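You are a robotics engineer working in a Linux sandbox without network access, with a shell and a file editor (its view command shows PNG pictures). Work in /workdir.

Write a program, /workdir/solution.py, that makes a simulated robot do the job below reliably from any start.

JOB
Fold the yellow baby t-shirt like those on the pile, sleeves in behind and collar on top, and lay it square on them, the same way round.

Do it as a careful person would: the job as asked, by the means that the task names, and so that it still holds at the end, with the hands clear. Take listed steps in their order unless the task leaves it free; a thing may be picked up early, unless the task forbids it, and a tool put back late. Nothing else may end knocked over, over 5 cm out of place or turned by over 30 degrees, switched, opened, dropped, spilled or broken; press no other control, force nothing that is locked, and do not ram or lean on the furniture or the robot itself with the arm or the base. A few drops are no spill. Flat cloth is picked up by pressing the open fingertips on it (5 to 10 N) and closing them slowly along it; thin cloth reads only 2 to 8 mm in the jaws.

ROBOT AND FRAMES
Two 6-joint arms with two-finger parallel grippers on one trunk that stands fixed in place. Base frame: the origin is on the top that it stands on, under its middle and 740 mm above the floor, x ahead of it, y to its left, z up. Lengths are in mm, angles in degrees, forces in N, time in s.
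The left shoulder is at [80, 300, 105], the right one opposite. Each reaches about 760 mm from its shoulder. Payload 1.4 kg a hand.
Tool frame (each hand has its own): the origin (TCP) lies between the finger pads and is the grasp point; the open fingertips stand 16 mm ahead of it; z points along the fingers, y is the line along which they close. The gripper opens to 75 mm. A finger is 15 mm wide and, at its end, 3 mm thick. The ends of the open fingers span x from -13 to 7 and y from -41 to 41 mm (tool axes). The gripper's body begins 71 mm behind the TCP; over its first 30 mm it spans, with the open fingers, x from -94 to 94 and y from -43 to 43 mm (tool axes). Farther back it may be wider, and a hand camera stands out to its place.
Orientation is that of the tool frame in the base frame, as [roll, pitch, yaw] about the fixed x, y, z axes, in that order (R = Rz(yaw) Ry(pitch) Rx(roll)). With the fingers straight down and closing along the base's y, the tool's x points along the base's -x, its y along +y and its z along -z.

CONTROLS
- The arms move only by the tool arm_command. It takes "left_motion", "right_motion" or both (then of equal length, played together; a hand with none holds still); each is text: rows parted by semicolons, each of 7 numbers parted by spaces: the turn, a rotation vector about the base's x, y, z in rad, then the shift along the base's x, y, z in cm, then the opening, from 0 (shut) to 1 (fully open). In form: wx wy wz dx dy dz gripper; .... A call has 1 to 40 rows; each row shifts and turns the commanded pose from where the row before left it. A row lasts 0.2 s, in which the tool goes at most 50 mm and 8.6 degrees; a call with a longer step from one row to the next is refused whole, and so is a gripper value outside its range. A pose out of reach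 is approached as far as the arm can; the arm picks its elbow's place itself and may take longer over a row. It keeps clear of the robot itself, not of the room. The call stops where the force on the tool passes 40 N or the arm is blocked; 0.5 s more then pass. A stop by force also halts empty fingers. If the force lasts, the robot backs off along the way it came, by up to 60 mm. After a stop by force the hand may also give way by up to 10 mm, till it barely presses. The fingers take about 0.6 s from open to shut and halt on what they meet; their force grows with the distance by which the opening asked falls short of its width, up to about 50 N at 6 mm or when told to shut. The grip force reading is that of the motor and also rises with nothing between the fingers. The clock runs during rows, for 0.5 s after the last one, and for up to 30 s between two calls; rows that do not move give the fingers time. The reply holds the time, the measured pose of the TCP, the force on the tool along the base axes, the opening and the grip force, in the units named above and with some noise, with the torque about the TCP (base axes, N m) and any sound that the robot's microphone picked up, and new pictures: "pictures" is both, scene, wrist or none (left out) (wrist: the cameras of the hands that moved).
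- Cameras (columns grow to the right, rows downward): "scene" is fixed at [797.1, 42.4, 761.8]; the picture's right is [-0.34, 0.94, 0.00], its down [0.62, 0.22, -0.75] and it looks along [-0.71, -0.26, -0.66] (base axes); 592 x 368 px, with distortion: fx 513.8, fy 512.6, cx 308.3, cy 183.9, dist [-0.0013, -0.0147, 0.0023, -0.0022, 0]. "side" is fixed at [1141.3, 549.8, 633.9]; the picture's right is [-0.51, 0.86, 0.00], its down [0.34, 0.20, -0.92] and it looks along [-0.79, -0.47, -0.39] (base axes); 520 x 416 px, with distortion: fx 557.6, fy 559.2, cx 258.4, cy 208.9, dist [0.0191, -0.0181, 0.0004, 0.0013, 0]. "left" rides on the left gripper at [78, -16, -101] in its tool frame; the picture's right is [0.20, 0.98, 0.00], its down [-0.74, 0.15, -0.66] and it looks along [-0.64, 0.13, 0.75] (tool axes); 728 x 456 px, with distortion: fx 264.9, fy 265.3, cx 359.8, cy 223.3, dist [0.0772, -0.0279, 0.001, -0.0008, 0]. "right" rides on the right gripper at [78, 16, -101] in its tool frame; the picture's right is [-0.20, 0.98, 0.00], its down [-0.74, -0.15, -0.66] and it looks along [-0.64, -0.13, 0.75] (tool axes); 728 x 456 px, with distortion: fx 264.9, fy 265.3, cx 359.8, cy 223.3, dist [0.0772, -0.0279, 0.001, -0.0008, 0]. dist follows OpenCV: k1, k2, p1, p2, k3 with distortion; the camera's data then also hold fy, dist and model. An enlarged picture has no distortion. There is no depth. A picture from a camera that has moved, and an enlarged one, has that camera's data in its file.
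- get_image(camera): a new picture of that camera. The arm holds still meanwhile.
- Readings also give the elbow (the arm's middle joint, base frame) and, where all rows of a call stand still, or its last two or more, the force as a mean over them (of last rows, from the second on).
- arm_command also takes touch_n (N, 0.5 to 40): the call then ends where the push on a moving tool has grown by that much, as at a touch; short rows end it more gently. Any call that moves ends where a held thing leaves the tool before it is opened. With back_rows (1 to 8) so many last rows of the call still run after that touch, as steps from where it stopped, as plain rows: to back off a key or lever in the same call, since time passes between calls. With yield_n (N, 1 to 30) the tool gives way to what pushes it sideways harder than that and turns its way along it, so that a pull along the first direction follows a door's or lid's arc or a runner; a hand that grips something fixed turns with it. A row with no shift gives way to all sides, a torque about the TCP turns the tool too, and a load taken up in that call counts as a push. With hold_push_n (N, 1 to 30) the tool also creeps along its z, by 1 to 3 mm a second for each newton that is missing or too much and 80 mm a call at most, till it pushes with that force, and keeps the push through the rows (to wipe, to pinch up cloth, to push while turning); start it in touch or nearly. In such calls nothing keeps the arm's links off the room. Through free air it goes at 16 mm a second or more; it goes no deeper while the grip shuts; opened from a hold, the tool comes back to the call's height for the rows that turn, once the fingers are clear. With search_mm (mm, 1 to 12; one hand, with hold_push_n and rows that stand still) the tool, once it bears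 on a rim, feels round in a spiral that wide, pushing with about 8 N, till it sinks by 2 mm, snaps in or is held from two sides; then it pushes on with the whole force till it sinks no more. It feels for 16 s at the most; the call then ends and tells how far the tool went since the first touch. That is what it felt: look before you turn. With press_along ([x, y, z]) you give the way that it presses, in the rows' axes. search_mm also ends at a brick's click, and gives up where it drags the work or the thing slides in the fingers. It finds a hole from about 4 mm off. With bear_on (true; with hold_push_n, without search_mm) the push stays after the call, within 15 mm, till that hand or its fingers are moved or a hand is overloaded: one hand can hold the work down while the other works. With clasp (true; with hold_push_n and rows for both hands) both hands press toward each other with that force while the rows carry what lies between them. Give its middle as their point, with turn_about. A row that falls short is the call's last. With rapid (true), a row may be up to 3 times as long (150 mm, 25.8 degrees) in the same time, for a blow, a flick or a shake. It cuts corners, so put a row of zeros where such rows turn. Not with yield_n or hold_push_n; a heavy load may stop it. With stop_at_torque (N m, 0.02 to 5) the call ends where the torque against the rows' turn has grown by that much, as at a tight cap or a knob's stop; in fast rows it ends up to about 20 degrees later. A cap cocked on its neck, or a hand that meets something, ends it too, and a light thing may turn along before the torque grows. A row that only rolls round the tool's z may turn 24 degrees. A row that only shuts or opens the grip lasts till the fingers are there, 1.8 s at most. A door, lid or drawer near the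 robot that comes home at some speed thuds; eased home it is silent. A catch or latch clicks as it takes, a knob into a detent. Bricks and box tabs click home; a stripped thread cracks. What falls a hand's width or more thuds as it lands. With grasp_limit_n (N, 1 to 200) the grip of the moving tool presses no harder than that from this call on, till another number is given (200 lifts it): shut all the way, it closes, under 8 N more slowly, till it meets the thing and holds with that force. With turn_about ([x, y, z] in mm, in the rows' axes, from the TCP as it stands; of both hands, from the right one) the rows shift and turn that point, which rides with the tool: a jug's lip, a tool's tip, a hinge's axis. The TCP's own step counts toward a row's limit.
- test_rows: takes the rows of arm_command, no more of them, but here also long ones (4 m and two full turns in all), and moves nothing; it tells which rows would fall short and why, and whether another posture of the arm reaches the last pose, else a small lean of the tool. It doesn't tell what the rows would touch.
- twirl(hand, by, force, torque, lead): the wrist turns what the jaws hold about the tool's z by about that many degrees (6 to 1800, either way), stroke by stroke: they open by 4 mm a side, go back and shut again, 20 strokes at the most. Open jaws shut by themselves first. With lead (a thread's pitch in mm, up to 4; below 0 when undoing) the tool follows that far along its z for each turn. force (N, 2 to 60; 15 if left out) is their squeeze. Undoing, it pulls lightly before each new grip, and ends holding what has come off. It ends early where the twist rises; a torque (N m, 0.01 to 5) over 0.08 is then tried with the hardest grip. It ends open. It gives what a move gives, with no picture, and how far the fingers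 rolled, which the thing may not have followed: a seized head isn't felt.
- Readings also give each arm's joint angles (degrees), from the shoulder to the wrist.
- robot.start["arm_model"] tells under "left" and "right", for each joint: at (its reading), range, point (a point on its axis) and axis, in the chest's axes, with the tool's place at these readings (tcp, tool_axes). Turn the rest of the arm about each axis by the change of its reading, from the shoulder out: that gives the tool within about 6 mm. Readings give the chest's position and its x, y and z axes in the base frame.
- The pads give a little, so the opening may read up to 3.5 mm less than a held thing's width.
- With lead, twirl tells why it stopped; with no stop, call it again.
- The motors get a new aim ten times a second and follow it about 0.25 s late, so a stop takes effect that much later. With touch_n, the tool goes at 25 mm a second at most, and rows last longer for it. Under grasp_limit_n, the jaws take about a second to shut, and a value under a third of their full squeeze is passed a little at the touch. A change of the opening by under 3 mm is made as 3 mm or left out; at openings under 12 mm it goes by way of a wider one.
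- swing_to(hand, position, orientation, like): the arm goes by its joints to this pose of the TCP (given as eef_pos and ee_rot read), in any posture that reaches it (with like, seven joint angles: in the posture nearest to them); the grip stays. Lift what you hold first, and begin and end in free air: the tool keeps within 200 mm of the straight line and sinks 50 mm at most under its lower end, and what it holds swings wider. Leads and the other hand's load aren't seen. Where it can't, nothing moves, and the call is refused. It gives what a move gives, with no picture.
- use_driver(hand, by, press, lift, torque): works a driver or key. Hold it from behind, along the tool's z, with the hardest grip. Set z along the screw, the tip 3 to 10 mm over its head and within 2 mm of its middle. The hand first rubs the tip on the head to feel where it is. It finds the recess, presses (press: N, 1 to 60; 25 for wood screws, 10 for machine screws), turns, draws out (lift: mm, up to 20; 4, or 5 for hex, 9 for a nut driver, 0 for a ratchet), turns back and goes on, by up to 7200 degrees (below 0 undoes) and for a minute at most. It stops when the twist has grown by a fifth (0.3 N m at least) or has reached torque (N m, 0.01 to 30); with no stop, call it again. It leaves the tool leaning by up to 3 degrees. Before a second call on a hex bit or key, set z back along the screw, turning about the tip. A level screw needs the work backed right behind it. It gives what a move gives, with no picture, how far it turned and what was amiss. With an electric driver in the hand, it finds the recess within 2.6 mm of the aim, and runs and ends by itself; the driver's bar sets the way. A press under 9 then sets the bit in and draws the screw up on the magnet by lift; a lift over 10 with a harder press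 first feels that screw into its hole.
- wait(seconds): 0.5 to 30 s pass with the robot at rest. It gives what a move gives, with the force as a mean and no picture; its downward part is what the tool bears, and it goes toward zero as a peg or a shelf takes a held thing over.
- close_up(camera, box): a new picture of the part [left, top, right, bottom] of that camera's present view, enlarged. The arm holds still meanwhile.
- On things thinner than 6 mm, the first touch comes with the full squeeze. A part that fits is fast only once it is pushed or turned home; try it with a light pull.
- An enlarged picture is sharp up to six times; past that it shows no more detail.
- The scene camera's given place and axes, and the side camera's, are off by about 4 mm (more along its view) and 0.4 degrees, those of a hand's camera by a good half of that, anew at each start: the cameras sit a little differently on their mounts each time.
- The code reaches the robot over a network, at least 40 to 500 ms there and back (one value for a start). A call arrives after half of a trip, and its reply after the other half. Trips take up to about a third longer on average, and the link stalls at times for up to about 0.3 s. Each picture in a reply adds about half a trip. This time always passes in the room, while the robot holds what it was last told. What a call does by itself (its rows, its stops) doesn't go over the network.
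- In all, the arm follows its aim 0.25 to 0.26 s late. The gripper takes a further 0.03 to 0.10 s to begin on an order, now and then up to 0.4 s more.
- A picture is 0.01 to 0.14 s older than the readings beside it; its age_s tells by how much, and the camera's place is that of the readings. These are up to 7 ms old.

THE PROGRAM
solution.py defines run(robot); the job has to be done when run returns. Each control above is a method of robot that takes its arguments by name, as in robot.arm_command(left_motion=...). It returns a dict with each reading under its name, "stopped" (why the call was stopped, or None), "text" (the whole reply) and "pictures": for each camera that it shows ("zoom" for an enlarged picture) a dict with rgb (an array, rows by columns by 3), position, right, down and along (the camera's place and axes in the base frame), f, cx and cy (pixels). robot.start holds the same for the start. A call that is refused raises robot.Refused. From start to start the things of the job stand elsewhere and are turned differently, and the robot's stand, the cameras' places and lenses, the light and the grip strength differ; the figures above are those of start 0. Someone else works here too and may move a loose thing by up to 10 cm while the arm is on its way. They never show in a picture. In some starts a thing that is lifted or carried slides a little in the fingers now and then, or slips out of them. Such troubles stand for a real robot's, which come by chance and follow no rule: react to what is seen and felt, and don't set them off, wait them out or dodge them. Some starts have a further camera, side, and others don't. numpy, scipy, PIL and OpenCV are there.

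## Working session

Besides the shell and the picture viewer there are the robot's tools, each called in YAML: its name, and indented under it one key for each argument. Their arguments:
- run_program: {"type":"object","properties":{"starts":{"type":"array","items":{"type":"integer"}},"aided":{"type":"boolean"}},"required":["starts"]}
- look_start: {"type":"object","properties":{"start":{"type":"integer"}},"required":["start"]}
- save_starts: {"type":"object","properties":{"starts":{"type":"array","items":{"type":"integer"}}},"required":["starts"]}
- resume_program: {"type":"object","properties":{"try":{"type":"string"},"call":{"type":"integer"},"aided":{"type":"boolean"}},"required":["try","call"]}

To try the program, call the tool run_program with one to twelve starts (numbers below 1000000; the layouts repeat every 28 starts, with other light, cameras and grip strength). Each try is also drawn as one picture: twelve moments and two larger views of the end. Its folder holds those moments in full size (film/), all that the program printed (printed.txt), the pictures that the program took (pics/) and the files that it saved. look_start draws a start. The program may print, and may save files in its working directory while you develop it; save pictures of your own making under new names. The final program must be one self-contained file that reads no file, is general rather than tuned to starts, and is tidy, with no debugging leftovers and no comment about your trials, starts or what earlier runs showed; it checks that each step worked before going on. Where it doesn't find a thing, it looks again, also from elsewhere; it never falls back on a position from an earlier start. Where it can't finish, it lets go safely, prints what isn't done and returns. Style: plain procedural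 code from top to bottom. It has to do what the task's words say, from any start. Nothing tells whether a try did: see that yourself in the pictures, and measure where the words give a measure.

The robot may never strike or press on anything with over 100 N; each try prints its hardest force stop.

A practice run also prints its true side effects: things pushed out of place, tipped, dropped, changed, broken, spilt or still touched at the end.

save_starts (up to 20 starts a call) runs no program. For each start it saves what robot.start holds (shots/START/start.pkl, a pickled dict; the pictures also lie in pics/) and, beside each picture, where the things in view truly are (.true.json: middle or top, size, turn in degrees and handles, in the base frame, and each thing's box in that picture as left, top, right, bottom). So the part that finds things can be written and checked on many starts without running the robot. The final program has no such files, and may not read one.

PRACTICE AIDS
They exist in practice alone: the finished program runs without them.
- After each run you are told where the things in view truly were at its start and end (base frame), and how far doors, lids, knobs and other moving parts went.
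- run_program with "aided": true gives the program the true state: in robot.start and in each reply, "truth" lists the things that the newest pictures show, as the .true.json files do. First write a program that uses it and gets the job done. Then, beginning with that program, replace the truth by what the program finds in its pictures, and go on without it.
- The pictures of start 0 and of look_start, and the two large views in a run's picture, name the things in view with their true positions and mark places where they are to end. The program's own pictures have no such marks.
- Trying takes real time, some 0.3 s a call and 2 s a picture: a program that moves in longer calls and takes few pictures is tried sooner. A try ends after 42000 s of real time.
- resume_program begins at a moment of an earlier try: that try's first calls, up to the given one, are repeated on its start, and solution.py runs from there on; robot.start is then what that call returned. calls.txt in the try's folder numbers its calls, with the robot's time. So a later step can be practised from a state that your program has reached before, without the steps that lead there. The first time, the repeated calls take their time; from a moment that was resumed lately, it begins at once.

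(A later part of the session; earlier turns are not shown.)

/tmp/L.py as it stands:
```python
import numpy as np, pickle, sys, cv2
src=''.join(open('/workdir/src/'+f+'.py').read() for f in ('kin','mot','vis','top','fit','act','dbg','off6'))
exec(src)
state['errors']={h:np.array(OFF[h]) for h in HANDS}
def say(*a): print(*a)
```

```bash
cd /workdir && cat src/act.py src/dbg.py
```

```text
# ---------------------------------------------------------------- planning a pinch and a carry

SCOOP = 0.2  # this tilt for each mm of cloth sets the outer finger on the table while the inner one is on the cloth
PINCH = 2  # the number of the stop at which the fingers close
# Releases, as steps of (back against the hand's tilt, up, share of that tilt, opening).
BRUSH_OFF = (0.0, 0.0, 1.0, 24.0), (8.0, 2.0, 1.0, 40.0), (20.0, 10.0, 0.6, 56.0), (25.0, 70.0, 0.6, 56.0)
SLIP_OFF = (0.0, 0.0, 1.0, 24.0), (0.0, 2.0, 1.0, 30.0), (7.0, 10.0, 1.0, 36.0), (35.0, 55.0, 1.0, 36.0)
HOLD_DOWN = (9.0, 0.0, 0.5, 20.0), (19.0, 0.0, 0.1, 42.0), (19.0, 3.0, 0.1, 42.0), (19.0, 55.0, 0.1, 42.0)


def stop(xy, z, turn=0.0, tilt=(0.0, 0.0)):
    """A place of the fingertips, with the hand's turn since the pinch and its wished tilt."""
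    return [xy[0], xy[1], z, turn, *tilt]


def floor_at(spot):
    return PILE_HEIGHT * (length(np.maximum(np.abs(into(state["pile"], spot)) - state["pile size"] / 2 + 15.0, 0.0)) < 28.0)


def action(spots, inwards, ways, release, opening=44.0, slack=25.0, thick=10.0, edge=True):
    """A job for each spot: pinch there, closing along inward give or take slack, carry along the stops of way, and release.

    With edge the inner finger is set on the spot; without, the fingers close on it from the two sides.
    """
    stops = [np.array([stop(spot, floor_at(spot) + z) for spot in spots]) for z in (thick + 65.0, thick + 14.0, 0.0, 14.0)]
    marks = [PINCH]
    for goal in np.swapaxes(np.array(ways, float), 0, 1):
        count = max(length((goal - stops[-1])[:, :3]).max() / 110.0, np.abs(goal - stops[-1])[:, 3].max() / 25.0)
        stops += list(np.linspace(stops[-1], goal, int(count) + 2)[1:])
        marks.append(len(stops) - 1)
    openings = np.r_[opening * (np.arange(len(stops)) <= PINCH), [step[3] for step in release]]
    stops += [goal + [stop(-back * unit(tilt), rise, 0.0, (share - 1.0) * tilt) for tilt in goal[:, 4:]] for back, rise, share, _ in release]
    return [dict(number=i, spot=np.asarray(spots[i], float), end=goal[i, :2], inward=unit(inwards[i]), stops=own, marks=marks,
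                 opening=opening, openings=openings, slack=slack, thick=thick, edge=edge) for i, own in enumerate(np.swapaxes(stops, 0, 1))]


def yaw_for(hand, job, sense):
    way = bearing(hand, job["spot"])
    return way + wrap(heading(job["inward"]) - 90.0 * (sense + 1 - job["edge"]) - way)


def slant_of(sense, angles):
    yaw, lean, tilt = np.moveaxis(angles, -1, 0)
    return lean[..., None] * toward(yaw) + sense * tilt[..., None] * toward(yaw + 90.0)


def route_for(job, sense, angles):
    """A hand's places and axes for its (yaw, lean, tilt) at each stop."""
    axes = tool_axes(angles[..., 0], slant_of(sense, angles))
    places = tcp_for(job["stops"][:, :3], axes, job["openings"])
    places[..., :PINCH + 1, :2] -= sense * toward(angles[..., :PINCH + 1, 0] + 90.0) * job["edge"] * job["opening"] / 2.0
    return places, axes


def awkwardness(hand, job, sense, angles):
    stops, (yaw, lean, tilt) = job["stops"], np.moveaxis(angles, -1, 0)
    twist = yaw - stops[:, 3]
    steady = np.r_[0.3, 1.0, 1.5, 0.3, np.full(len(stops) - 5, 0.12)]
    return np.concatenate([0.02 * lean, 0.02 * tilt, 0.05 * lean[..., [PINCH]],
                           0.15 * ((slant_of(sense, angles) * unit(stops[:, 4:])).sum(-1) - length(stops[:, 4:])),
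                           0.08 * (yaw[..., [PINCH]] - yaw_for(hand, job, sense)), 0.05 * (twist[..., -8:] - twist[..., [PINCH]]),
                           *(steady * np.diff(angle) for angle in (twist, lean, tilt))], -1)


def planned(jobs, senses):
    """The plan for these jobs of the hands with the least awkward angles that leave the arms room, or None."""
    count = len(next(iter(jobs.values()))["stops"])
    if len(jobs) == 2 and unit((jobs["left"]["stops"] - jobs["right"]["stops"])[:, :2])[:, 1].min() < -0.75:
        return None
    start, free = np.zeros((2, count, len(jobs), 3))
    for i, (hand, job) in enumerate(jobs.items()):
        ways, yaw = bearing(hand, job["stops"]), yaw_for(hand, job, senses[i])
        if abs(yaw - ways[PINCH]) > 112.0 + job["slack"]:
            return None
        rolls = np.clip(yaw + job["stops"][:, 3] - ways, -100.0, 100.0)
        start[:, i], free[:, i] = np.c_[ways + rolls, 20.0 * toward(-rolls) * [1.0, senses[i]]], (100.0, 80.0, 80.0)
        start[PINCH, i], free[PINCH, i] = (yaw, 0.0, SCOOP * job["thick"] * job["edge"]), (job["slack"], 45.0, 0.1)

    def routes(x):
        return {hand: route_for(jobs[hand], senses[i], x.reshape(*x.shape[:-1], *start.shape)[..., i, :]) for i, hand in enumerate(jobs)}

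    def room(x):
        own, balls = zip(*(room_for(hand, *route) for hand, route in routes(x).items()))
        apart = gaps(*balls, *(arm_balls(hand, PARKED[hand]) for hand in HANDS if hand not in jobs))
        return np.concatenate([*own, (apart - APART) / 2.0], -1)

    def cramped(x):
        return 2.0 * np.maximum(0.0, 5.5 - room(x))

    def awkward(x):
        angles = x.reshape(*x.shape[:-1], *start.shape)
        return np.concatenate([awkwardness(hand, jobs[hand], senses[i], angles[..., i, :]) for i, hand in enumerate(jobs)], -1)

    def slopes(x):
        by_stop = cramped(x + 0.01 * np.tile(np.eye(start[0].size), count)) - cramped(x)
        return np.vstack([block_diag(*np.moveaxis(by_stop, 0, -1)), (awkward(x + 0.01 * np.eye(len(x))) - awkward(x)).T]) / 0.01

    fit = least_squares(lambda x: np.r_[cramped(x).ravel(), awkward(x)], start.ravel(), slopes,
                        ((start - free).ravel(), (start + free).ravel()), ftol=3e-3, max_nfev=40)
    note_why(list(jobs), senses, round(fit.cost), room(fit.x).min(1).round(), room(fit.x).argmin(1))
    for hand, (places, axes) in routes(fit.x).items():
        tips = [places[PINCH] + axes[PINCH] @ (FINGERTIPS + [0.0, side * jobs[hand]["opening"] / 2, 0.0]) for side in SIDES]
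        if floor_at(tips[0][:2]) != floor_at(tips[1][:2]):
            return None
    return dict(cost=fit.cost, jobs=jobs, senses=senses, routes=routes(fit.x)) if room(fit.x).min() > 1.5 else None


def first_plan(actions):
    """The best plan, with either hand in either job, for the first of these actions that has one; else None."""
    for jobs in actions:
        plans = [planned(dict(zip(hands, jobs)), senses) for hands in itertools.permutations(HANDS, len(jobs))
                 for senses in itertools.product(SIDES, repeat=len(jobs))]
        if any(plans):
            return min(filter(None, plans), key=lambda plan: plan["cost"])
    return None


def replanned(plan, actions):
    """The plan for the first of these actions that the hands can do with the same grips; else None."""
    plans = (planned({hand: jobs[job["number"]] for hand, job in plan["jobs"].items()}, plan["senses"]) for jobs in actions)
    return next(filter(None, plans), None)


# ---------------------------------------------------------------- pinching and carrying

def holds(hand):
    return width(hand) > 1.0 and state["last"][hand + "_grip_force"] > 3.5


def let_go(hands):
    poses = {hand: pose(hand) for hand in hands}
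    move({hand: [(p + (rise + 22.0 * abs(axes[2, 1])) * UP, axes, 44.0) for rise in (0.0, 2.0, 30.0)] for hand, (p, axes) in poses.items()})


def pinch(jobs, routes, deeper):
    """Presses the open fingertips on the cloth and closes them along it."""
    def over(hand, shift):
        places, axes = routes[hand]
        return places[PINCH] + shift + at(deeper * jobs[hand]["inward"], 0.0), axes[PINCH], jobs[hand]["opening"]

    if not (move({hand: [over(hand, (job["thick"] + 14.0) * UP)] for hand, job in jobs.items()})
            and move({hand: [over(hand, at(0.8 * lag(hand), z)) for z in (14.0, 0.0)] for hand in jobs})):
        return
    rows = {}
    for hand, job in jobs.items():
        wide, count = job["opening"], round(job["opening"] / 12.0)
        along = at(routes[hand][1][PINCH, :, 1], 0.0)
        along *= 1.0 if along[:2] @ job["inward"] > 0 else -1.0
        rows[hand] = [(np.zeros(3), 0.5 * along * side, wide) for side in (-1, 1) * 2]
        rows[hand] += [(np.zeros(3), (0.45 * wide / count if job["edge"] and i < count else 1.2 * (-1) ** i) * along,
                        max(0.0, 1.0 - (i + 1) / count) * wide) for i in range(count + 1)]
    if not send(rows, hold_push_n=9.0, press_along=[0, 0, -1]):
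        move({hand: [(pose(hand)[0] + rise * UP, pose(hand)[1], 0.0) for rise in (1.0, 2.0, 3.0)] for hand in jobs})


def grab(plan, mask):
    """Goes over the plan's spots and, if the shirt still lies as in mask, pinches them; tells whether all hands hold."""
    jobs, routes = plan["jobs"], plan["routes"]
    keep(plan, mask)
    goals = {hand: joints_for(hand, places[0], axes[0])[0] for hand, (places, axes) in routes.items()}
    for camera in views_from({**PARKED, **goals}, max(job["opening"] for job in jobs.values())):
        cloth, seen = cloth_in(camera, 8.0)
        say("  gone", camera["hand"], (grown(mask, -14) & seen & ~cloth).sum(), (grown(mask, -14) & seen).sum())
    for deeper in (0.0, 5.0, -3.0):
        pinch(jobs, routes, deeper)
        jobs = {hand: job for hand, job in jobs.items() if not holds(hand)}
        if not jobs:
            return True
        say("MISSED", *jobs)
        let_go(jobs)
    let_go(routes)
    return False


def stops_of(plan, first, last):
    """The numbers of the stops that lead from one stop of the action's way to another; 0 is the pinch."""
    marks = next(iter(plan["jobs"].values()))["marks"]
    return list(range(marks[first] + 1, marks[last] + 1))


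def paths_of(plan, numbers):
    return {hand: [(places[i], axes[i], plan["jobs"][hand]["openings"][i]) for i in numbers] for hand, (places, axes) in plan["routes"].items()}


def carry(plan, first=0, last=-1):
    """Carries the cloth along a part of the way, also if some of it slips out; tells whether all hands still hold it."""
    routes, numbers = plan["routes"], stops_of(plan, first, last)
    for attempt in range(4):
        if not numbers or move(paths_of(plan, numbers)):
            return all(map(holds, routes))
        nearest = np.argmin(sum(length(places[numbers] - pose(hand)[0]) for hand, (places, _) in routes.items()))
        numbers = numbers[nearest + 1:]
    return False


def finish(plan, first=0):
    """Carries the cloth to the end of the way and lets go; tells whether it was held till then."""
    held = carry(plan, first)
    if not move(paths_of(plan, range(-4, 0))):
        let_go(plan["routes"])
    say("  held", held)
    return held

import time, pickle, json, traceback
np.set_printoptions(precision=0, suppress=True, linewidth=200)
T0 = time.time()
def say(*a):
    with open('log.txt', 'a') as f: print(*[round(float(x), 2) if isinstance(x, (float, np.floating)) else x for x in a], file=f)
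def log(rows, options, r):
    s = ' | '.join('%s %s lag%s F%s w%.1f/%d' % (h[0], np.round(pose(h)[0] + pose(h)[1] @ FINGERTIPS).astype(int), np.round(lag(h)).astype(int), np.round(r[h + '_wrist_force']).astype(int), width(h), r[h + '_grip_force']) for h in rows)
    keys = tuple(k + ':' for k in r if 'reach' not in k and 'sound' not in k) + ('left joints allow', 'right joints allow')
    extra = [l for l in r['text'].split('\n') if l.strip() and not l.startswith(keys)]
    say('  t%.1f real%.0f n%d %s %s %s' % (r['time_s'], time.time() - T0, len(next(iter(rows.values()))), s, 'PUSH' * ('hold_push_n' in options), ('!! ' + ' '.join(extra)[:300]) * bool(extra)))
    note(r)
def note(r):
    for t in r.get('truth', []) or []:
        if t['name'] == 'baby t-shirt': state['truth'] = t
def note_why(*a): state['why'] = state.get('why', [])[-30:] + [a]
def why():
    for w in state.pop('why', []): say('WHY', *w)
def shown(rgb, mask=None, marks=()):
    im = np.clip(rgb * 125, 0, 255).astype(np.uint8).copy()
    if mask is not None: im[mask & ~grown(mask, -1)] = (255, 0, 255)
    for k, m in enumerate(marks):
        c = cell(m); cv2.circle(im, (int(c[1]), int(c[0])), 5, [(255, 0, 0), (0, 0, 255), (0, 255, 0), (0, 255, 255), (255, 255, 255), (0, 0, 0)][k % 6], -1)
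    (x0, y0), (x1, y1) = cell([60, -400]), cell([540, 240])
    return im[x0:x1, y0:y1][::-1, ::-1]
def keep_views(tag, cameras, **more):
    n = state['kept'] = state.get('kept', 0) + 1; name = 'top%02d_%s' % (n, tag)
    pickle.dump(dict(cameras=cameras, state={k: v for k, v in state.items() if k not in ('robot', 'last', 'why', 'cameras')}, time=state['last']['time_s'], **more), open(name + '.pkl', 'wb'))
    return name
def keep(plan, mask):
    tag = traceback.extract_stack()[-3].name if plan else 'end'; jobs = [plan['jobs'][h] for h in HANDS if h in plan['jobs']] if plan else []
    name = keep_views(tag, state['cameras'], plan=plan)
    cv2.imwrite(name + '.png', shown(top_view(state['cameras'][0])[0], mask, [j['spot'] for j in jobs] + [j['end'] for j in jobs])[:, :, ::-1])
    t = state.get('truth')
    say('KEPT', name, 't', state['last']['time_s'], 'area', int(mask.sum()), 'cost', plan and round(plan['cost']), t and [np.round(t[k]).astype(int).tolist() for k in ('own_corners', 'neck', 'top_z')] or '')
def zoom(point, size, cam='side'):
    if cam not in state['robot'].start['pictures'] and state['robot'].start['time_s'] < 1: cam = 'scene'
    c = look(cam); u, v = project(c, point); r = size / 2 * c['lens'][0, 0] / length(point - c['position']); h, w = c['rgb'].shape[:2]
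    u, v = np.clip(u, r * 1.25, w - r * 1.25), np.clip(v, r, h - r)
    return state['robot'].close_up(camera=cam, box=[int(u - r * 1.25), int(v - r), int(u + r * 1.25), int(v + r)])
```

```bash
cd /workdir && cat src/vis.py src/top.py src/fit.py
```

```text
# ---------------------------------------------------------------- cameras

def camera_from(picture, hand=None, reply=None):
    """A picture with its camera's data; a hand's camera is put where the calibrated arm holds it."""
    left, _, right = np.linalg.svd(np.array([picture["right"], picture["down"], picture["along"]], float))
    f = float(picture["f"])
    camera = dict(rgb=picture["rgb"], position=np.array(picture["position"], float), axes=left @ right, hand=hand,
                  lens=np.array([[f, 0, picture["cx"]], [0, picture.get("fy", f), picture["cy"]], [0, 0, 1.0]]),
                  dist=np.array(picture.get("dist", np.zeros(5)), float))
    if hand:
        p, axes = reading(hand, reply)
        true_p, true_axes = pose(hand, reply)
        errors = state["errors"][hand]
        turn = true_axes @ Rotation.from_rotvec(errors[CAMERA_TURN], degrees=True).as_matrix() @ axes.T
        camera.update(position=true_p + true_axes @ (axes.T @ (camera["position"] - p) + errors[CAMERA_SHIFT]),
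                      axes=camera["axes"] @ turn.T, tool=(true_p, true_axes), opening=(reply or state["last"])[hand + "_width"])
    return camera


def look(name):
    return camera_from(state["robot"].get_image(camera=name)["pictures"][name], name if name in HANDS else None)


def project(camera, points):
    local = (np.asarray(points, float) - camera["position"]) @ camera["axes"].T
    depth = np.maximum(local[..., 2], 1e-3)
    x, y = local[..., 0] / depth, local[..., 1] / depth
    k1, k2, p1, p2 = camera["dist"][:4]
    r2 = x * x + y * y
    scale = 1 + k1 * r2 + k2 * r2 * r2
    lens = camera["lens"]
    u = lens[0, 0] * (x * scale + 2 * p1 * x * y + p2 * (r2 + 2 * x * x)) + lens[0, 2]
    v = lens[1, 1] * (y * scale + p1 * (r2 + 2 * y * y) + 2 * p2 * x * y) + lens[1, 2]
    return np.where(((depth > 1) & (r2 < 3.0))[..., None], np.stack([u, v], -1), -1e4)


def rays(camera, pixels):
    flat = cv2.undistortPointsIter(np.asarray(pixels, float).reshape(-1, 1, 2), camera["lens"], camera["dist"],
                                   None, None, (cv2.TERM_CRITERIA_COUNT, 30, 0)).reshape(-1, 2)
    ways = np.c_[flat, np.ones(len(flat))] @ camera["axes"]
    return ways / np.linalg.norm(ways, axis=1, keepdims=True)


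def own_hand_mask(camera):
    """The pixels in which a hand's camera sees its own gripper."""
    mask = np.zeros(camera["rgb"].shape[:2], np.uint8)
    if camera["hand"]:
        p, axes = camera["tool"]
        half = camera["opening"] / 2.0
        parts = [[(x, y, -62.0) for x in (-90.0, 4.0) for y in (-56.0 - half / 3, 56.0 + half / 3)]
                 + [(x, y, -90.0) for x in (-20.0, 2.0) for y in (-50.0, 50.0)]]
        for side in (-1.0, 1.0):
            parts.append([(x, side * (half + y), z) for x, y, z in
                          ((9, -1, 18), (9, 4, 18), (-14, -1, 18), (-14, 4, 18), (10, -1, -55), (10, 32, -55),
                           (-60, -1, -70), (-60, 32, -70), (10, 9, -8))])
        for part in parts:
            pixels = project(camera, p + np.array(part) @ axes.T)
            cv2.fillConvexPoly(mask, cv2.convexHull(pixels[pixels[:, 0] > -5e3].astype(np.int32)), 1)
    return mask > 0


def cameras_in(reply):
    return [camera_from(picture, name if name in HANDS else None, reply) for name, picture in reply["pictures"].items()]


def views_from(goals, opening=0.0):
    """The hands' pictures at these joint angles. At rest in free air the readings also refine the commanded poses."""
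    swing(goals, opening, rest=2, pictures="wrist")
    for hand, (p, axes) in state["aim"].items():
        state["aim"][hand] = p - lag(hand) / 2, Rotation.from_rotvec(turn_between(axes, reading(hand)[1]) / 2).as_matrix() @ axes
    return cameras_in(state["last"])


def disc(radius):
    return cv2.getStructuringElement(cv2.MORPH_ELLIPSE, (2 * radius + 1, 2 * radius + 1))


# ---------------------------------------------------------------- calibration on the holes in the arms' base plates

HOLES = np.array([[(60.0 + x, middle + y, 2.0) for x in (-20, 20) for y in (-20, 20)] for middle in (-370, -230, 230, 370)])
PLATE_VIEWS = np.array([(20, -14, 105, 84, -31, -63), (10, 13, 78, 91, -41, -76), (11, -20, 115, 83, 34, 73),
                        (-35, 2, 96, 87, -40, 19), (-41, -9, 89, 81, -4, 25), (-60, -30, 102, 61, -23, 35),
                        (-69, -33, 117, 44, 4, 43), (-55, -12, 108, 84, 38, 75), (-70, -24, 97, 90, 2, 95),
                        (-65, -19, 39, 92, 7, 65)], float)


def holes_in(camera, square):
    """The pixels of a square of four bright holes, or None."""
    corner = square.mean(0) - [85.0, 85.0, 0.0]
    pixels = project(camera, corner + np.stack(np.indices((171, 171, 1)), -1)[:, :, 0]).astype(np.float32)
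    light = np.log(camera["rgb"].mean(2, dtype=np.float32) + 5.0)
    light = cv2.GaussianBlur(cv2.remap(light, pixels, None, cv2.INTER_LINEAR, borderValue=9.0), (0, 0), 1.2)
    contrast = light - cv2.dilate(light, disc(7) - np.pad(disc(6), 1))
    dots = []
    for i, j in np.argwhere(((contrast > 0.06) & (light == cv2.dilate(light, disc(4))))[4:-4, 4:-4]):
        dot = np.maximum(light[i:i + 9, j:j + 9] - (light - 0.6 * contrast)[i + 4, j + 4], 0.0)
        dots.append(corner + at(np.add(ndimage.center_of_mass(dot), (i, j)), 0.0))
    dots = np.array(dots)
    for dot in dots:
        found = dots[length((square - square[0] + dot)[:, None] - dots).argmin(1)]
        if length(found - found.mean(0) - square + square.mean(0)).max() < 5.0:
            return project(camera, found)
    return None


def calibrate():
    """Finds each arm's errors; tells whether they explain the pictures."""
    replies = []
    for q in PLATE_VIEWS:
        views_from({hand: q * [SIDE[hand], 1, 1, 1, SIDE[hand], SIDE[hand]] for hand in HANDS})
        replies.append(state["last"])

    def misses(shares, hand, seen):
        state["errors"][hand] = shares * USUAL_ERRORS
        return np.concatenate([(project(camera_from(reply["pictures"][hand], hand, reply), square) - pixels).ravel() / 0.7
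                               for reply, square, pixels in seen] + [shares])

    good = True
    for hand in HANDS:
        for tolerance in (4.0, 1.5):
            seen = [(reply, square, holes_in(camera_from(reply["pictures"][hand], hand, reply), square))
                    for reply in replies for square in HOLES]
            seen = [sight for sight in seen if sight[2] is not None]
            fit = least_squares(misses, state["errors"][hand] / USUAL_ERRORS, args=(hand, seen), loss="soft_l1", f_scale=tolerance)
            left = misses(fit.x, hand, seen)
        say("calibrated", hand, len(seen), np.median(np.abs(left)), np.abs(left).max(), state["errors"][hand].round(2).tolist())
        good &= len(seen) >= 4 and np.median(np.abs(left)) < 1.5
    return good

# ---------------------------------------------------------------- the table seen from above

CORNER = np.array([-60.0, -740.0])  # cell (0, 0) of the top view; a cell is 1 mm, rows run along x
CELLS = (700, 1200)


def cell(xy):
    return tuple(np.clip(np.round(np.asarray(xy)[..., :2] - CORNER).astype(int), 0, np.array(CELLS) - 1).T)


def points_of(mask):
    return np.argwhere(mask) + CORNER


def grown(mask, radius):
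    change = cv2.dilate if radius > 0 else cv2.erode
    return change(mask.astype(np.uint8), disc(abs(radius))) > 0


def largest(mask):
    labels, count = ndimage.label(mask)
    return labels == 1 + np.argmax(np.bincount(labels.ravel())[1:]) if count else mask


def robot_mask(camera):
    """The pixels in which the arms or the mast may hide the table."""
    mask = own_hand_mask(camera).astype(np.uint8)
    groups = [(np.linspace([0, 0, 20], [0, 0, 800], 40), np.r_[48, 45, 42, 35, np.full(36, 26.0)])]
    for hand in HANDS:
        centres, radii = arm_balls(hand, joints(hand))
        count = 14 if hand == camera["hand"] else None
        groups.append((centres[:count], np.clip(radii[:count], 26.0, 44.0)))
    around = np.array([toward(a) for a in range(0, 360, 30)])
    for centres, radii in groups:
        for centre, radius in zip(centres, radii):
            way = unit(centre - camera["position"])
            across = unit(np.cross(way, [0.3, 0.5, 0.8]))
            rim = project(camera, centre + radius * around @ np.array([across, np.cross(way, across)]))
            if (rim[:, 0] > -5e3).all():
                cv2.fillConvexPoly(mask, rim.astype(np.int32), 1)
    return mask > 0


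def top_view(camera, height=6.0):
    """The picture drawn onto a level plane, its colours as multiples of the table's grey, and what is seen of it."""
    if "hidden" not in camera:
        camera["hidden"] = robot_mask(camera)
    grid = np.stack([*np.meshgrid(CORNER[0] + np.arange(0, CELLS[0], 4) + 1.5, CORNER[1] + np.arange(0, CELLS[1], 4) + 1.5,
                                  indexing="ij"), np.full((CELLS[0] // 4, CELLS[1] // 4), height)], -1)
    pixels = cv2.resize(project(camera, grid).astype(np.float32), CELLS[::-1])
    rgb = cv2.remap(camera["rgb"], pixels, None, cv2.INTER_LINEAR).astype(np.float32) + 1.0
    clear = np.pad(~camera["hidden"][3:-3, 3:-3], 3).astype(np.uint8)
    seen = cv2.remap(clear, pixels, None, cv2.INTER_NEAREST) > 0
    if "grey" not in camera:
        (x0, y0), (x1, y1) = cell([100, -600]), cell([400, 350])
        sample = rgb[x0:x1:4, y0:y1:4][seen[x0:x1:4, y0:y1:4]]
        if len(sample) < 50:
            return rgb, seen & False
        warmth = np.log(sample[:, 1] / sample[:, 2])
        camera["grey"] = np.median(sample[warmth < np.percentile(warmth, 15) + 0.08], axis=0)
    return rgb / camera["grey"], seen


def is_yellow(rgb):
    return (rgb[..., 1] > 1.52 * rgb[..., 2]) & (rgb[..., 0] > 1.05 * rgb[..., 1]) & (rgb[..., 0] > 0.12)


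def cloth_in(camera, height):
    """The shirt's cells in a camera's top view, with its print, and the cells that the camera sees."""
    rgb, seen = top_view(camera, height)
    return ndimage.binary_fill_holes(grown(grown(is_yellow(rgb) & seen, 3), -3)) & seen, seen


def shirt_mask(cameras, height=8.0):
    """Where the shirt is in all cameras that see the place."""
    some, every = np.zeros(CELLS, bool), np.ones(CELLS, bool)
    for camera in cameras:
        cloth, seen = cloth_in(camera, height)
        some |= cloth
        every &= cloth | ~seen
    return largest(grown(grown(some & every, -2), 2))


# ---------------------------------------------------------------- shapes

# The flat t-shirt as (u, v): u runs from the hem to the collar, v from the middle to the side.
SHIRT_LENGTH, HALF_WIDTH = 325.0, 122.0
SIDES = (1.0, -1.0)
PILE_HEIGHT = 40.0


def box(frame, u, v):
    """The cells between these limits of a frame's two coordinates."""
    corners = out_of(frame, [(u[0], v[0]), (u[1], v[0]), (u[1], v[1]), (u[0], v[1])]) - CORNER
    return cv2.fillConvexPoly(np.zeros(CELLS, np.uint8), np.round(8 * corners[:, ::-1]).astype(np.int32), 1, shift=3) > 0


def extent(mask, frame, axis, place):
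    """The least and the greatest coordinate of the mask along one axis of the frame, at this place on the other."""
    points = into(frame, points_of(mask))
    off = np.abs(points[:, 1 - axis] - place)
    return np.percentile(points[off < off.min() + 5.0, axis], [0.3, 99.7])


def edge_at(mask, frame, u, side):
    return (side * extent(mask, frame, 1, u)).max()


def corners_of(mask):
    """The outline's corners on the table, counter-clockwise: (point, direction into the cloth, angle)."""
    rim = max(cv2.findContours(mask.astype(np.uint8), cv2.RETR_EXTERNAL, cv2.CHAIN_APPROX_NONE)[0], key=len)
    rim = ndimage.gaussian_filter1d(rim[:, 0, ::-1] + CORNER, 2.0, axis=0, mode="wrap")
    before, after = unit(np.roll(rim, 40, 0) - rim), unit(np.roll(rim, -40, 0) - rim)
    angles = (heading(before) - heading(after)) % 360.0
    sharpest = (angles == ndimage.minimum_filter1d(angles, 61, mode="wrap")) & (angles < 150.0)
    return [(rim[i], unit(before[i] + after[i]), angles[i]) for i in np.flatnonzero(sharpest & (rim[:, 0] < state["edge"] + 8.0))]


def hem_in(mask, held):
    """The frame in the middle of an end that is as wide, straight and square as the hem, or None.

    An end between the places where the hands have let go needs to fit less well.
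    """
    found = []
    for (a, _, one), (b, _, other) in itertools.permutations(corners_of(mask), 2):
        if abs(length(a - b) / 2 - HALF_WIDTH + 8.0) < 18.0 and max(abs(one - 93.0), abs(other - 93.0)) < 35.0:
            frame = frame_at((a + b) / 2, heading(b - a) + 90.0)
            bends = [extent(mask, frame, 0, v)[0] for v in (-75.0, -25.0, 25.0, 75.0)]
            sides = [edge_at(mask, frame, u, side) - HALF_WIDTH + 4.0 for u in (35.0, 75.0) for side in SIDES]
            slope, start = np.polyfit((-75.0, -25.0, 25.0, 75.0), bends, 1)
            known = len(held) == 2 and length(np.mean(held, 0) - frame[0]) < 50.0
            found.append((max(np.abs(bends).max(), 0.7 * np.abs(sides).max()) - 8.0 * known,
                          frame_at(out_of(frame, (start, 0.0)), heading(frame[1][0]) - np.degrees(slope))))
    misfit, frame = min(found, key=lambda hem: hem[0], default=(np.inf, None))
    return frame if misfit < 20.0 and mask.sum() > 42000 else None


def shows_print(cameras, mask):
    rgb, seen = top_view(cameras[0])
    return (grown(mask, -3) & seen & ~is_yellow(rgb) & (rgb[..., 1] > 0.9)).sum() > 900


def table_edge(camera):
    """How far ahead the table's grey top ends."""
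    rgb, seen = top_view(camera, 0.0)
    (x0, y0), (_, y1) = cell([350.0, -300.0]), cell([350.0, 40.0])
    grey = np.abs(np.log(rgb[..., 0] / rgb[..., 2])) < 0.18
    bare = seen & ~is_yellow(rgb)
    other = (bare & ~grey)[x0:, y0:y1].sum(1) > (bare & grey)[x0:, y0:y1].sum(1)
    return min(350.0 + np.argmax(np.r_[other, True]), FARTHEST)


def pile_cells(camera):
    """The cells of the pile's pale green top in a camera's view, and those in which it would show."""
    rgb, seen = top_view(camera, PILE_HEIGHT - 2.0)
    red, green, blue = np.moveaxis(cv2.GaussianBlur(rgb, (0, 0), 1.5), -1, 0)
    seen = seen & ~grown(is_yellow(rgb), 5)
    return grown(grown((green > 1.04 * red) & (green > 1.04 * blue) & (green > 0.5) & seen, -3), 3), seen


def fitted_box(found, seen, size, frame):
    """The frame near this one in which a box of that size covers the found cells best, and the share that differs."""
    def misfit(x):
        return ((box(frame_at(x[:2], x[2]), *np.outer(size, (-0.5, 0.5))) ^ found) & seen).sum() / max(found.sum(), 1)

    start = np.r_[frame[0], heading(frame[1][0])]
    simplex = start + np.vstack([np.zeros(3), np.diag([15.0, 15.0, 5.0])])
    fit = minimize(misfit, start, method="Nelder-Mead", options=dict(initial_simplex=simplex, xatol=0.3, fatol=1e-3))
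    return frame_at(fit.x[:2], fit.x[2]), fit.fun


def pile_in(camera):
    """The frame in the middle of the pile, pointing to its collar, and its length and width; None unless all of it shows."""
    found, seen = pile_cells(camera)
    found = ndimage.binary_fill_holes(largest(grown(grown(found, 6), -6)))
    if not 15000 < found.sum() < 36000 or (grown(found, 4) & ~seen).sum() > 300:
        return None
    middle, _, turn = cv2.minAreaRect(points_of(found).astype(np.float32))
    light = cv2.GaussianBlur(np.log(top_view(camera, PILE_HEIGHT - 2.0)[0].sum(2)), (0, 0), 2.0)
    grooves = np.maximum(cv2.morphologyEx(light, cv2.MORPH_BLACKHAT, disc(11)) - 0.03, 1e-6) * grown(found, -12)
    collar = heading(ndimage.center_of_mass(grooves) + CORNER - middle)
    frame = frame_at(middle, turn + 90.0 * np.round(wrap(collar - turn) / 90.0))
    size = np.sqrt(12.0) * into(frame, points_of(found)).std(0)
    return fitted_box(found, seen, size, frame)[0], size


def arc(radius, facing, span):
    """A filter that averages over an arc about its middle."""
    kernel = np.zeros((121, 121), np.float32)
    np.add.at(kernel, tuple(np.round(60 + radius * toward(facing + np.linspace(-span, span, 200))).astype(int).T), 1 / 200)
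    return kernel


def collar_in(cameras, mask, height, facings):
    """The frame in the middle of a front neckline within the mask, pointing away from the chest, and how clear it is."""
    (x0, y0), (x1, y1) = cell(points_of(mask).min(0) - 20.0), cell(points_of(mask).max(0) + 20.0)
    found = []
    for camera in cameras:
        rgb, seen = top_view(camera, height)
        light = cv2.GaussianBlur(np.log(rgb[x0:x1, y0:y1, :2].sum(2)), (0, 0), 1.0)
        lines = np.clip(cv2.morphologyEx(light, cv2.MORPH_BLACKHAT, disc(5)) / 0.12, 0.0, 1.0) * (grown(mask, -2) & seen)[x0:x1, y0:y1]
        thick = cv2.GaussianBlur(cv2.dilate(lines, disc(1)), (0, 0), 1.0)
        for facing in facings:
            seam = arc(50.5, facing + 180.0, 80.0) + 0.4 * arc(38.5, facing + 180.0, 80.0) - arc(60.0, facing + 180.0, 80.0)
            score = cv2.filter2D(thick, -1, seam, borderType=cv2.BORDER_CONSTANT)
            found.append((frame_at(CORNER + (x0, y0) + np.unravel_index(score.argmax(), score.shape), facing), score.max()))
    return max(found, key=lambda collar: collar[1])
```

```bash
cd /workdir && cat tools/lg.sh tools/sv.py tools/mont.py tools/L.py; ls runs/049_start9 runs/049_start9/film; W=170 tools/lg.sh '049_start9' | tail -45
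```

```text
#!/bin/bash
for r in "$@"; do for d in /workdir/runs/$r; do echo "== $(basename $d)"; grep -v '^KEPT\|^CAL\|^WHY\|^  gone\|^calibrated\|held True' $d/log.txt | grep -v '^  t[0-9][^!]*$' | grep -v 'changed by as much' | sed 's/ \[\[\[.*//; s/array//g' | cut -c1-${W:-200}; done; done
import sys,glob,cv2,numpy as np,re,json,os
# sv.py cols scale run... : montage of the kept top views, with true hem corners (H), sleeve tips (S) and neck (N)
n,k=int(sys.argv[1]),float(sys.argv[2]); T=[]
for r in sys.argv[3:]:
    for f in sorted(glob.glob('/workdir/runs/%s%s*.png'%(r,'' if '/' in r else '/top'))):
        im=cv2.resize(cv2.imread(f),None,fx=k,fy=k,interpolation=cv2.INTER_AREA); p=f.split('/')
        m=re.search(r'KEPT %s .*?(\[\[\[.*)'%p[-1][:-4],open(os.path.dirname(f)+'/log.txt').read())
        if m:
            t=json.loads(m.group(1))
            for c,l in zip(t[0]+[t[1]],'HhSsN'): cv2.putText(im,l,(int((240-c[1])*k)-5,int((540-c[0])*k)+5),0,0.5,(255,255,255),2)
        cv2.putText(im,p[-2].split('start')[1]+' '+p[-1][3:-4],(3,14),0,0.5,(255,255,255),1); T.append(im)
while len(T)%n: T.append(0*T[0])
cv2.imwrite('/workdir/view/a.png',np.vstack([np.hstack(T[i:i+n]) for i in range(0,len(T),n)]))
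import sys, cv2, numpy as np, os
# mont.py out cols width files...
out, cols, w = sys.argv[1], int(sys.argv[2]), int(sys.argv[3])
ims=[]
for f in sys.argv[4:]:
    im=cv2.imread(f)
    if im is None: print('missing',f); continue
    h=int(im.shape[0]*w/im.shape[1]); im=cv2.resize(im,(w,h),interpolation=cv2.INTER_AREA)
    p=f.split('/'); t=(p[1].split('start')[-1]+':' if len(p)>2 else '')+p[-1][:-4]
    cv2.putText(im,t,(3,14),0,0.45,(0,0,0),3); cv2.putText(im,t,(3,14),0,0.45,(255,255,255),1)
    ims.append(im)
rows=[]
for i in range(0,len(ims),cols):
    r=ims[i:i+cols]; H=max(a.shape[0] for a in r)
    r=[np.pad(a,((0,H-a.shape[0]),(0,0),(0,0))) for a in r]+[np.zeros((H,w,3),np.uint8)]*(cols-len(r))
    rows.append(np.hstack(r))
cv2.imwrite(out,np.vstack(rows))
import numpy as np, pickle, sys, cv2, glob, json, os
exec(''.join(open('/workdir/src/'+f+'.py').read() for f in ('kin','mot','vis','top','fit','act','fold','dbg','off6')))
state['errors']={h:np.array(OFF[h]) for h in HANDS}
state.update(edge=485., farthest=725., least=300., pile=frame_at((291,194),182), held=[]); state['pile size']=np.array([160.,150])
def say(*a): print(*[round(float(x), 2) if isinstance(x, (float, np.floating)) else x for x in a])
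def load(name):
    D=pickle.load(open(glob.glob('/workdir/runs/'+name+'*.pkl')[0],'rb')); state.update(D.get('state',{})); state['cameras']=D['cameras']; return D
def montage(T,n,out='a'):
    T=list(T)
    while len(T)%n: T.append(0*T[0])
    cv2.imwrite('/workdir/view/%s.png'%out,np.vstack([np.hstack(T[i:i+n]) for i in range(0,len(T),n)])[:,:,::-1])
runs/049_start9:
calls.txt
film
film.png
log.txt
pics
printed.txt
solution.py
top01_pile.pkl
top02_spread.pkl
top02_spread.png
top03_spread.pkl
top03_spread.png
top04_lay_by_hem.pkl
top04_lay_by_hem.png
top05_lay_by_hem.pkl
top05_lay_by_hem.png
top06_fold.pkl
top06_fold.png
top07_fold.pkl
top07_fold.png
top08_fold.pkl
top08_fold.png
top09_stack.pkl
top09_stack.png
top10_hover.pkl
top11_done.pkl
top12_end.pkl
top12_end.png

runs/049_start9/film:
00_0s.png
01_13s.png
02_28s.png
03_39s.png
04_58s.png
05_71s.png
06_101s.png
07_118s.png
08_139s.png
09_154s.png
10_191s.png
11_211s.png
== 049_start9
PILE [291. 194.] 179.72 [160. 148.]
EDGE 483.0
SPREAD [(([ 347., -120.]), 73)] 0 True
SPREAD [(([ 256., -335.]), 107), (([320.,  18.]), 89)] 358 True
  span 377
  flat? [ 391. -134.] -173 widths [245. 247. 250. 309.] short [ 95. 114. 123. 110.  86.] sleeves [173. 223.]
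HEM [ 391. -138.] -179  turn
  flat? [310.  16.] -90 widths [249. 250. 248. 250.] short [-7. -6. -5.  1.  1.] sleeves [164. 160.]
HEM [307.  16.] -91  direct
  flat? [175. -57.] 4 widths [246. 248. 248. 248.] short [-0.  0. -0. -0.  0.] sleeves [172. 180.]
SIDE 1.0
  edges [77. 73. 69. 66. 63. 59. 60. 73.] [121. 121. 121. 123. 124. 176. 167. 145.] [ -2. 317.]
SIDE -1.0
  edges [77. 76. 71. 71. 73. 74. 74. 73.] [60. 59. 57. 56. 54. 54. 59. 68.] [ -3. 313.]
HALF
PACKET [349. -61.] 11.9 [148. 134.] 0.95
  pile now [287. 189.] -174.82 0.28 5176
```

```bash
cd /workdir && sed -n '/^def run/,$p' runs/046_start6/solution.py | head -80; ls runs/046_start6; cut -c1-200 runs/046_start6/log.txt | grep -v WHY | tail -40
```

```text
def run(robot):
    begin(robot); note(robot.start); state['errors'] = {h: np.array(OFF[h]) for h in HANDS}; state['f'] = frame_at((150.3, -50), -2.2)
    state['true pile'] = dict(centre=[275, 166, 30], yaw=95)
    try: steps()
    except Failed as e: print(e)
    except SystemExit: return
    cams = survey(); keep('end', cams, shirt_mask(cams)); truth('side')
    print('real', int(time.time() - T0))
def fr(x, y, hd): return frame_at(out_of(frame_at((x, y), hd), -MIDDLE), hd)
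def hem_spots(mask):
    c = np.array(state['truth']['own_corners'])[:2, :2]; a = heading(c[1] - c[0]) + 90
    f = frame_at(c.mean(0), a if toward(a) @ (points_of(mask).mean(0) - c.mean(0)) > 0 else a + 180); spots = []
    for side in (1, -1):
        v = edge(mask, f, 22, side) - 22 * side; spots.append(out_of(f, (ends(mask, f, v)[0] + 22, v)))
    return np.array(spots), f
def true_pile():
    if 'robot' in state: truth('side')
    t = state['true pile']; say('pile', t['centre'], t['yaw']); return frame_at(t['centre'][:2], t['yaw'] + 90)

def turning(mask, frame, pile, a0=95.0):
    turn = wrap(heading(pile[1][0]) + 180 - heading(frame[1][0]))
    u = reach_of(mask, frame, 0, 0.0)[0]; lo, hi = reach_of(mask, frame, 1, u + 35); v = (lo + hi) / 2; half = (hi - lo) / 2 - 22
    say('packet', reach_of(mask, frame, 0, 0.0), lo, hi); ways = []
    for side in (1.0, -1.0):
        way = [(out_of(frame, (u + 35, v)), 100.0, 0.0, 0.0), (out_of(frame, (u + 90, v)), 200.0, 0.0, 0.0)]
        way += [(out_of(pile, (a, 0.0)), z, 1.0, back) for a, z, back in ((a0, 235, 0), (a0 - 30, 190, 0), (0, 135, 10), (-45, 92, 25), (-72, 66, 35))]
        ways.append([stop(xy + side * half * toward(heading(frame[1][1]) + share * turn), z, share * turn, back * pile[1][0]) for xy, z, share, back in way])
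    spots = out_of(frame, [(reach_of(mask, frame, 0, w)[0] + 32, w) for w in (v + half, v - half)])
    return [tasks(spots, [frame[1][0]] * 2, ways, 56.0, 8.0, thick=30.0)]
def z(cams):
    mask = shirt_mask(cams, 15); state['peek'] = (7, 4, 2)
    return do('u', turning(mask, frame_at(points_of(mask).mean(0), -1), true_pile()), cams, mask)
def steps():
    z(first()) or z(survey())
calls.txt
film
film.png
log.txt
pics
printed.txt
replies.txt
solution.py
top01_u.pkl
top01_u.png
top02_end.pkl
top02_end.png
TRUTH  {'centre': [371, -50, 15], 'top_z': 52.0, 'own_corners': [[414, -86, 21], [426, -30, 30], [397, 12, 19], [409, -31, 8]], 'lies_open': 0.3, 'neck': [480, -63, 3]}
pile [275, 166, 30] 95
packet [-92.2  86.8] -66.99165855473713 73.04880028594563
KEPT 1 u area 25629 {'top_z': 52.0, 'own_corners': [[414, -86, 21], [426, -30, 30], [397, 12, 19], [409, -31, 8]], 'lies_open': 0.3, 'neck': [480, -63, 3]}
u cost 30.499020425341907
  t220.0 real1418 n15 l [301   1 101] lag[-1  1  1] F[0 1 1] w56.2 | r [288 -98 105] lag[ 3 -3 -2] F[2 1 2] w56.3 {'rapid': True}  
close look left [326.9  -1.1] [2. 9.] 0.01
close look right [319. -97.] [  1. -11.] 0.01
  t221.4 real1421 n2 l [298   6  51] lag[ 2 -3  0] F[ 0 -1  2] w56.2 | r [ 284 -100   55] lag[ 7  0 -2] F[2 0 0] w56.3   
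  t222.5 real1429 n2 l [301   3   7] lag[ 0 -3 -1] F[0 0 2] w56.2 | r [ 292 -103   10] lag[ 5  2 -1] F[0 0 1] w56.2   
  inner finger off left [1.5 1. ] along [ 1.  -0.1  0. ]
  inner finger off right [ 1.  -3.6] along [ 1.   0.1 -0. ]
  t225.2 real1469 n10 l [330  -9   2] lag[-6  6 -5] F[-4  3 12] w7.4 | r [324 -89   3] lag[-3 -9 -5] F[-2 -1 10] w7.7 {'hold_push_n': 9.0, 'press_along': [0, 0, -1]}  
  t227.3 real1501 n7 l [385  -5 203] lag[-7  3  2] F[-2  2 -3] w6.9 | r [381 -92 206] lag[-4 -5  0] F[-2  0 -2] w7.0   
TRUTH {'own_corners': [[408, -88, 101], [413, -20, 103], [411, 24, 108], [379, -19, 100]], 'neck': [367, -49, 31]}
  t230.4 real1547 n9 l [183 199 241] lag[-6  7 -1] F[1 1 1] w6.7 | r [185 115 240] lag[-1 -5  1] F[-2 -3 -2] w6.9   
TRUTH {'own_corners': [[202, 118, 127], [206, 179, 144], [211, 222, 145], [172, 187, 135]], 'neck': [156, 163, 66]}
  t232.2 real1572 n4 l [273 213 137] lag[-2  1  3] F[-2  0 -2] w6.7 | r [280 116 136] lag[0 2 5] F[-3 -3 -3] w6.9   
TRUTH {'own_corners': [[256, 111, 37], [273, 197, 42], [265, 237, 42], [212, 185, 41]], 'neck': [184, 164, 8]}
  t234.9 real1614 n8 l [386 221 124] lag[-8  2  2] F[-2 -1 -2] w23.8 | r [390 131 128] lag[-4 -3  1] F[-5 -2 -2] w23.8   
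u ok True
  t238.7 real1625 n15 l [348  11 430] lag[-4  1  4] F[-1  0 -2] w0.0 | r [ 350 -157  387] lag[-3  2  3] F[ 1 -1  1] w0.0 {'rapid': True}  
KEPT 2 end area 29093 {'top_z': 83.0, 'own_corners': [[258, 112, 37], [273, 196, 42], [265, 238, 41], [215, 185, 48]], 'lies_open': 0.31, 'neck': [188, 164, 15]}
TRUTH  {'centre': [291, 167, 55], 'top_z': 83.0, 'own_corners': [[258, 112, 37], [273, 196, 42], [265, 238, 41], [215, 185, 48]], 'lies_open': 0.31, 'neck': [188, 164, 15]}
```

```bash
cd /workdir && grep -v WHY runs/049_start9/log.txt | tail -42 | cut -c1-220; ls runs/049_start9/pics | tail -12; ls runs/046_start6/pics
```

```text
  edges [77. 73. 69. 66. 63. 59. 60. 73.] [121. 121. 121. 123. 124. 176. 167. 145.] [ -2. 317.]
SIDE -1.0
KEPT top07_fold t 146.6 area 65717 cost 31 [[[179, -173, 12], [174, 12, 27], [410, 1, 16], [415, -194, 1]], [499, -35, 0], 42]
  t153.3 real666 n27 l [ 207 -176   78] lag[0 0 1] F[ 0  4 -1] w44.4/0 | r [ 418 -218   82] lag[ 2  2 -1] F[-1  0  0] w43.6/0  
  gone right 338 21830
  gone left 0 13568
  t154.4 real667 n2 l [ 208 -178   26] lag[-2  2 -1] F[-2  6 -1] w44.4/0 | r [ 414 -215   29] lag[ 6 -1 -1] F[ 1 -1  1] w43.6/0  
  t155.4 real671 n2 l [ 205 -166    0] lag[ 0 -7  1] F[ 1 -5  4] w44.2/0 | r [ 422 -215    6] lag[ 3 -1 -1] F[0 1 2] w43.6/0  
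  t157.8 real693 n9 l [ 210 -158   -1] lag[-2  5 -5] F[-2 -5  9] w3.4/10 | r [ 430 -196   -1] lag[-11   0  -5] F[ 0 -3  7] w4.0/9 PUSH 
  t160.4 real719 n10 l [ 203 -114   15] lag[ 3 -4  2] F[0 0 3] w3.3/8 | r [401 -59  25] lag[-1 -3  1] F[-2 -3 -1] w3.8/8  
  t162.4 real734 n7 l [ 207 -103   73] lag[-2  4  3] F[ 0  0 -1] w42.3/0 | r [405 -40  80] lag[-6 -4  2] F[ 0  1 -1] w41.9/0  
  held True
  t169.8 real745 n34 l [344  14 434] lag[0 0 4] F[ 2 -2  3] w0.0/35 | r [ 341 -160  392] lag[-2 -1  2] F[ 0 -1  0] w0.0/41  
  edges [77. 76. 71. 71. 73. 74. 74. 73.] [60. 59. 57. 56. 54. 54. 59. 68.] [ -3. 313.]
HALF
KEPT top08_fold t 169.8 area 42582 cost 44 [[[175, -77, 12], [171, -8, 27], [406, -3, 15], [399, -69, 16]], [494, -40, 1], 43]
  t173.7 real753 n14 l [164 -20  89] lag[ 2 -1  0] F[ 0 -2  2] w47.5/0 | r [ 179 -118   91] lag[ 0 -2 -2] F[2 0 0] w47.5/0  
  gone right 0 25978
  gone left 0 29533
  t174.9 real754 n2 r [ 175 -120   41] lag[ 4  0 -2] F[0 1 1] w47.5/0 | l [163 -15  39] lag[ 3 -6 -1] F[-1  0  1] w47.5/0  
  t175.8 real758 n2 r [ 179 -119    9] lag[ 3  0 -2] F[0 0 1] w47.5/0 | l [166 -23   7] lag[ 2 -3 -1] F[0 1 1] w47.5/0  
  t178.2 real780 n9 r [ 193 -102    1] lag[ 7 -6 -5] F[-3 -1  9] w3.4/54 | l [190 -33   4] lag[ 1  8 -5] F[-4  2 12] w5.5/8 PUSH 
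  t181.3 real810 n12 r [464 -86  28] lag[1 0 5] F[-6  0  0] w3.4/54 | l [457   3  33] lag[ 2 -1  0] F[-2 -1  0] w5.4/7  
  t182.9 real823 n5 r [485 -85  86] lag[-1  0  9] F[ 0  0 -1] w42.4/0 | l [478   2  84] lag[-1  1  4] F[ 2 -3  1] w41.5/0  
  held True
  t186.1 real829 n13 l [347  13 435] lag[-3  1  2] F[ 2 -2  3] w0.0/41 | r [ 340 -163  387] lag[-1  1  8] F[ 1 -1  2] w0.0/41  
PACKET [349. -61.] 11.9 [148. 134.] 0.95
KEPT top09_stack t 186.1 area 18804 cost 117 [[[502, -40, -6], [491, 12, 5], [410, -3, 14], [401, -74, 12]], [493, -38, -2], 49]
  t189.9 real835 n13 l [343 -18 102] lag[ 3 -1  0] F[0 0 1] w56.4/0 | r [ 360 -103  105] lag[2 0 2] F[-2 -1  0] w56.2/0  
  gone right 0 11041
  gone left 0 11665
  t191.0 real838 n2 r [ 360 -101   53] lag[ 1  0 -1] F[ 0 -1  1] w56.2/0 | l [340 -13  47] lag[ 6 -6  4] F[ 3 -2  0] w56.4/0  
  t191.9 real847 n2 r [ 361 -102    9] lag[ 2  0 -1] F[-1  0  2] w56.2/0 | l [349 -23   9] lag[ 1 -2 -1] F[0 0 3] w56.4/0  
  t194.5 real882 n10 r [384 -88   0] lag[ 1 -7 -5] F[-4 -2 10] w7.3/50 | l [380 -29   6] lag[-6  9 -5] F[-3  1 10] w7.8/20 PUSH 
  t197.9 real933 n14 r [201 162 207] lag[-5 -7  0] F[-2  0 -2] w7.0/49 | l [196 226 202] lag[0 8 5] F[-1 -2  1] w7.3/17  
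  pile now [287. 189.] -174.82 0.28 5176
  t200.2 real972 n7 r [348 161  69] lag[-9 -6  4] F[-4 -2  0] w7.0/48 | l [337 229  64] lag[2 4 4] F[-4 -1  2] w7.2/16  
  t202.0 real995 n5 r [374 153 122] lag[ 0  1 13] F[6 3 1] w36.3/0 | l [376 235 117] lag[-2 -1  6] F[ 0  0 -2] w36.1/0  
  held True
  t206.3 real1009 n19 l [299 304 368] lag[-1 -2  5] F[-1 -1 -2] w0.0/40 | r [ 212 -538  400] lag[-2 -1  9] F[ 1 -1  2] w0.0/38  
  t210.8 real1016 n18 l [343  14 433] lag[1 0 4] F[-4  1 -4] w0.0/40 | r [ 338 -162  388] lag[1 1 6] F[ 0 -1  2] w0.0/38  
KEPT top12_end t 210.8 area 21992 cost None [[[282, 187, 45], [269, 245, 45], [300, 257, 71], [344, 172, 72]], [282, 185, 52], 107]
099_left.json
099_left.png
099_right.json
099_right.png
100_side.json
100_side.png
101_zoom.json
101_zoom.png
102_left.json
102_left.png
102_right.json
102_right.png
101_left.json
101_left.png
101_right.json
101_right.png
102_side.json
102_side.png
103_left.json
103_left.png
103_right.json
103_right.png
109_side.json
109_side.png
110_zoom.json
110_zoom.png
112_zoom.json
112_zoom.png
114_zoom.json
114_zoom.png
117_left.json
117_left.png
117_right.json
117_right.png
118_side.json
118_side.png
```

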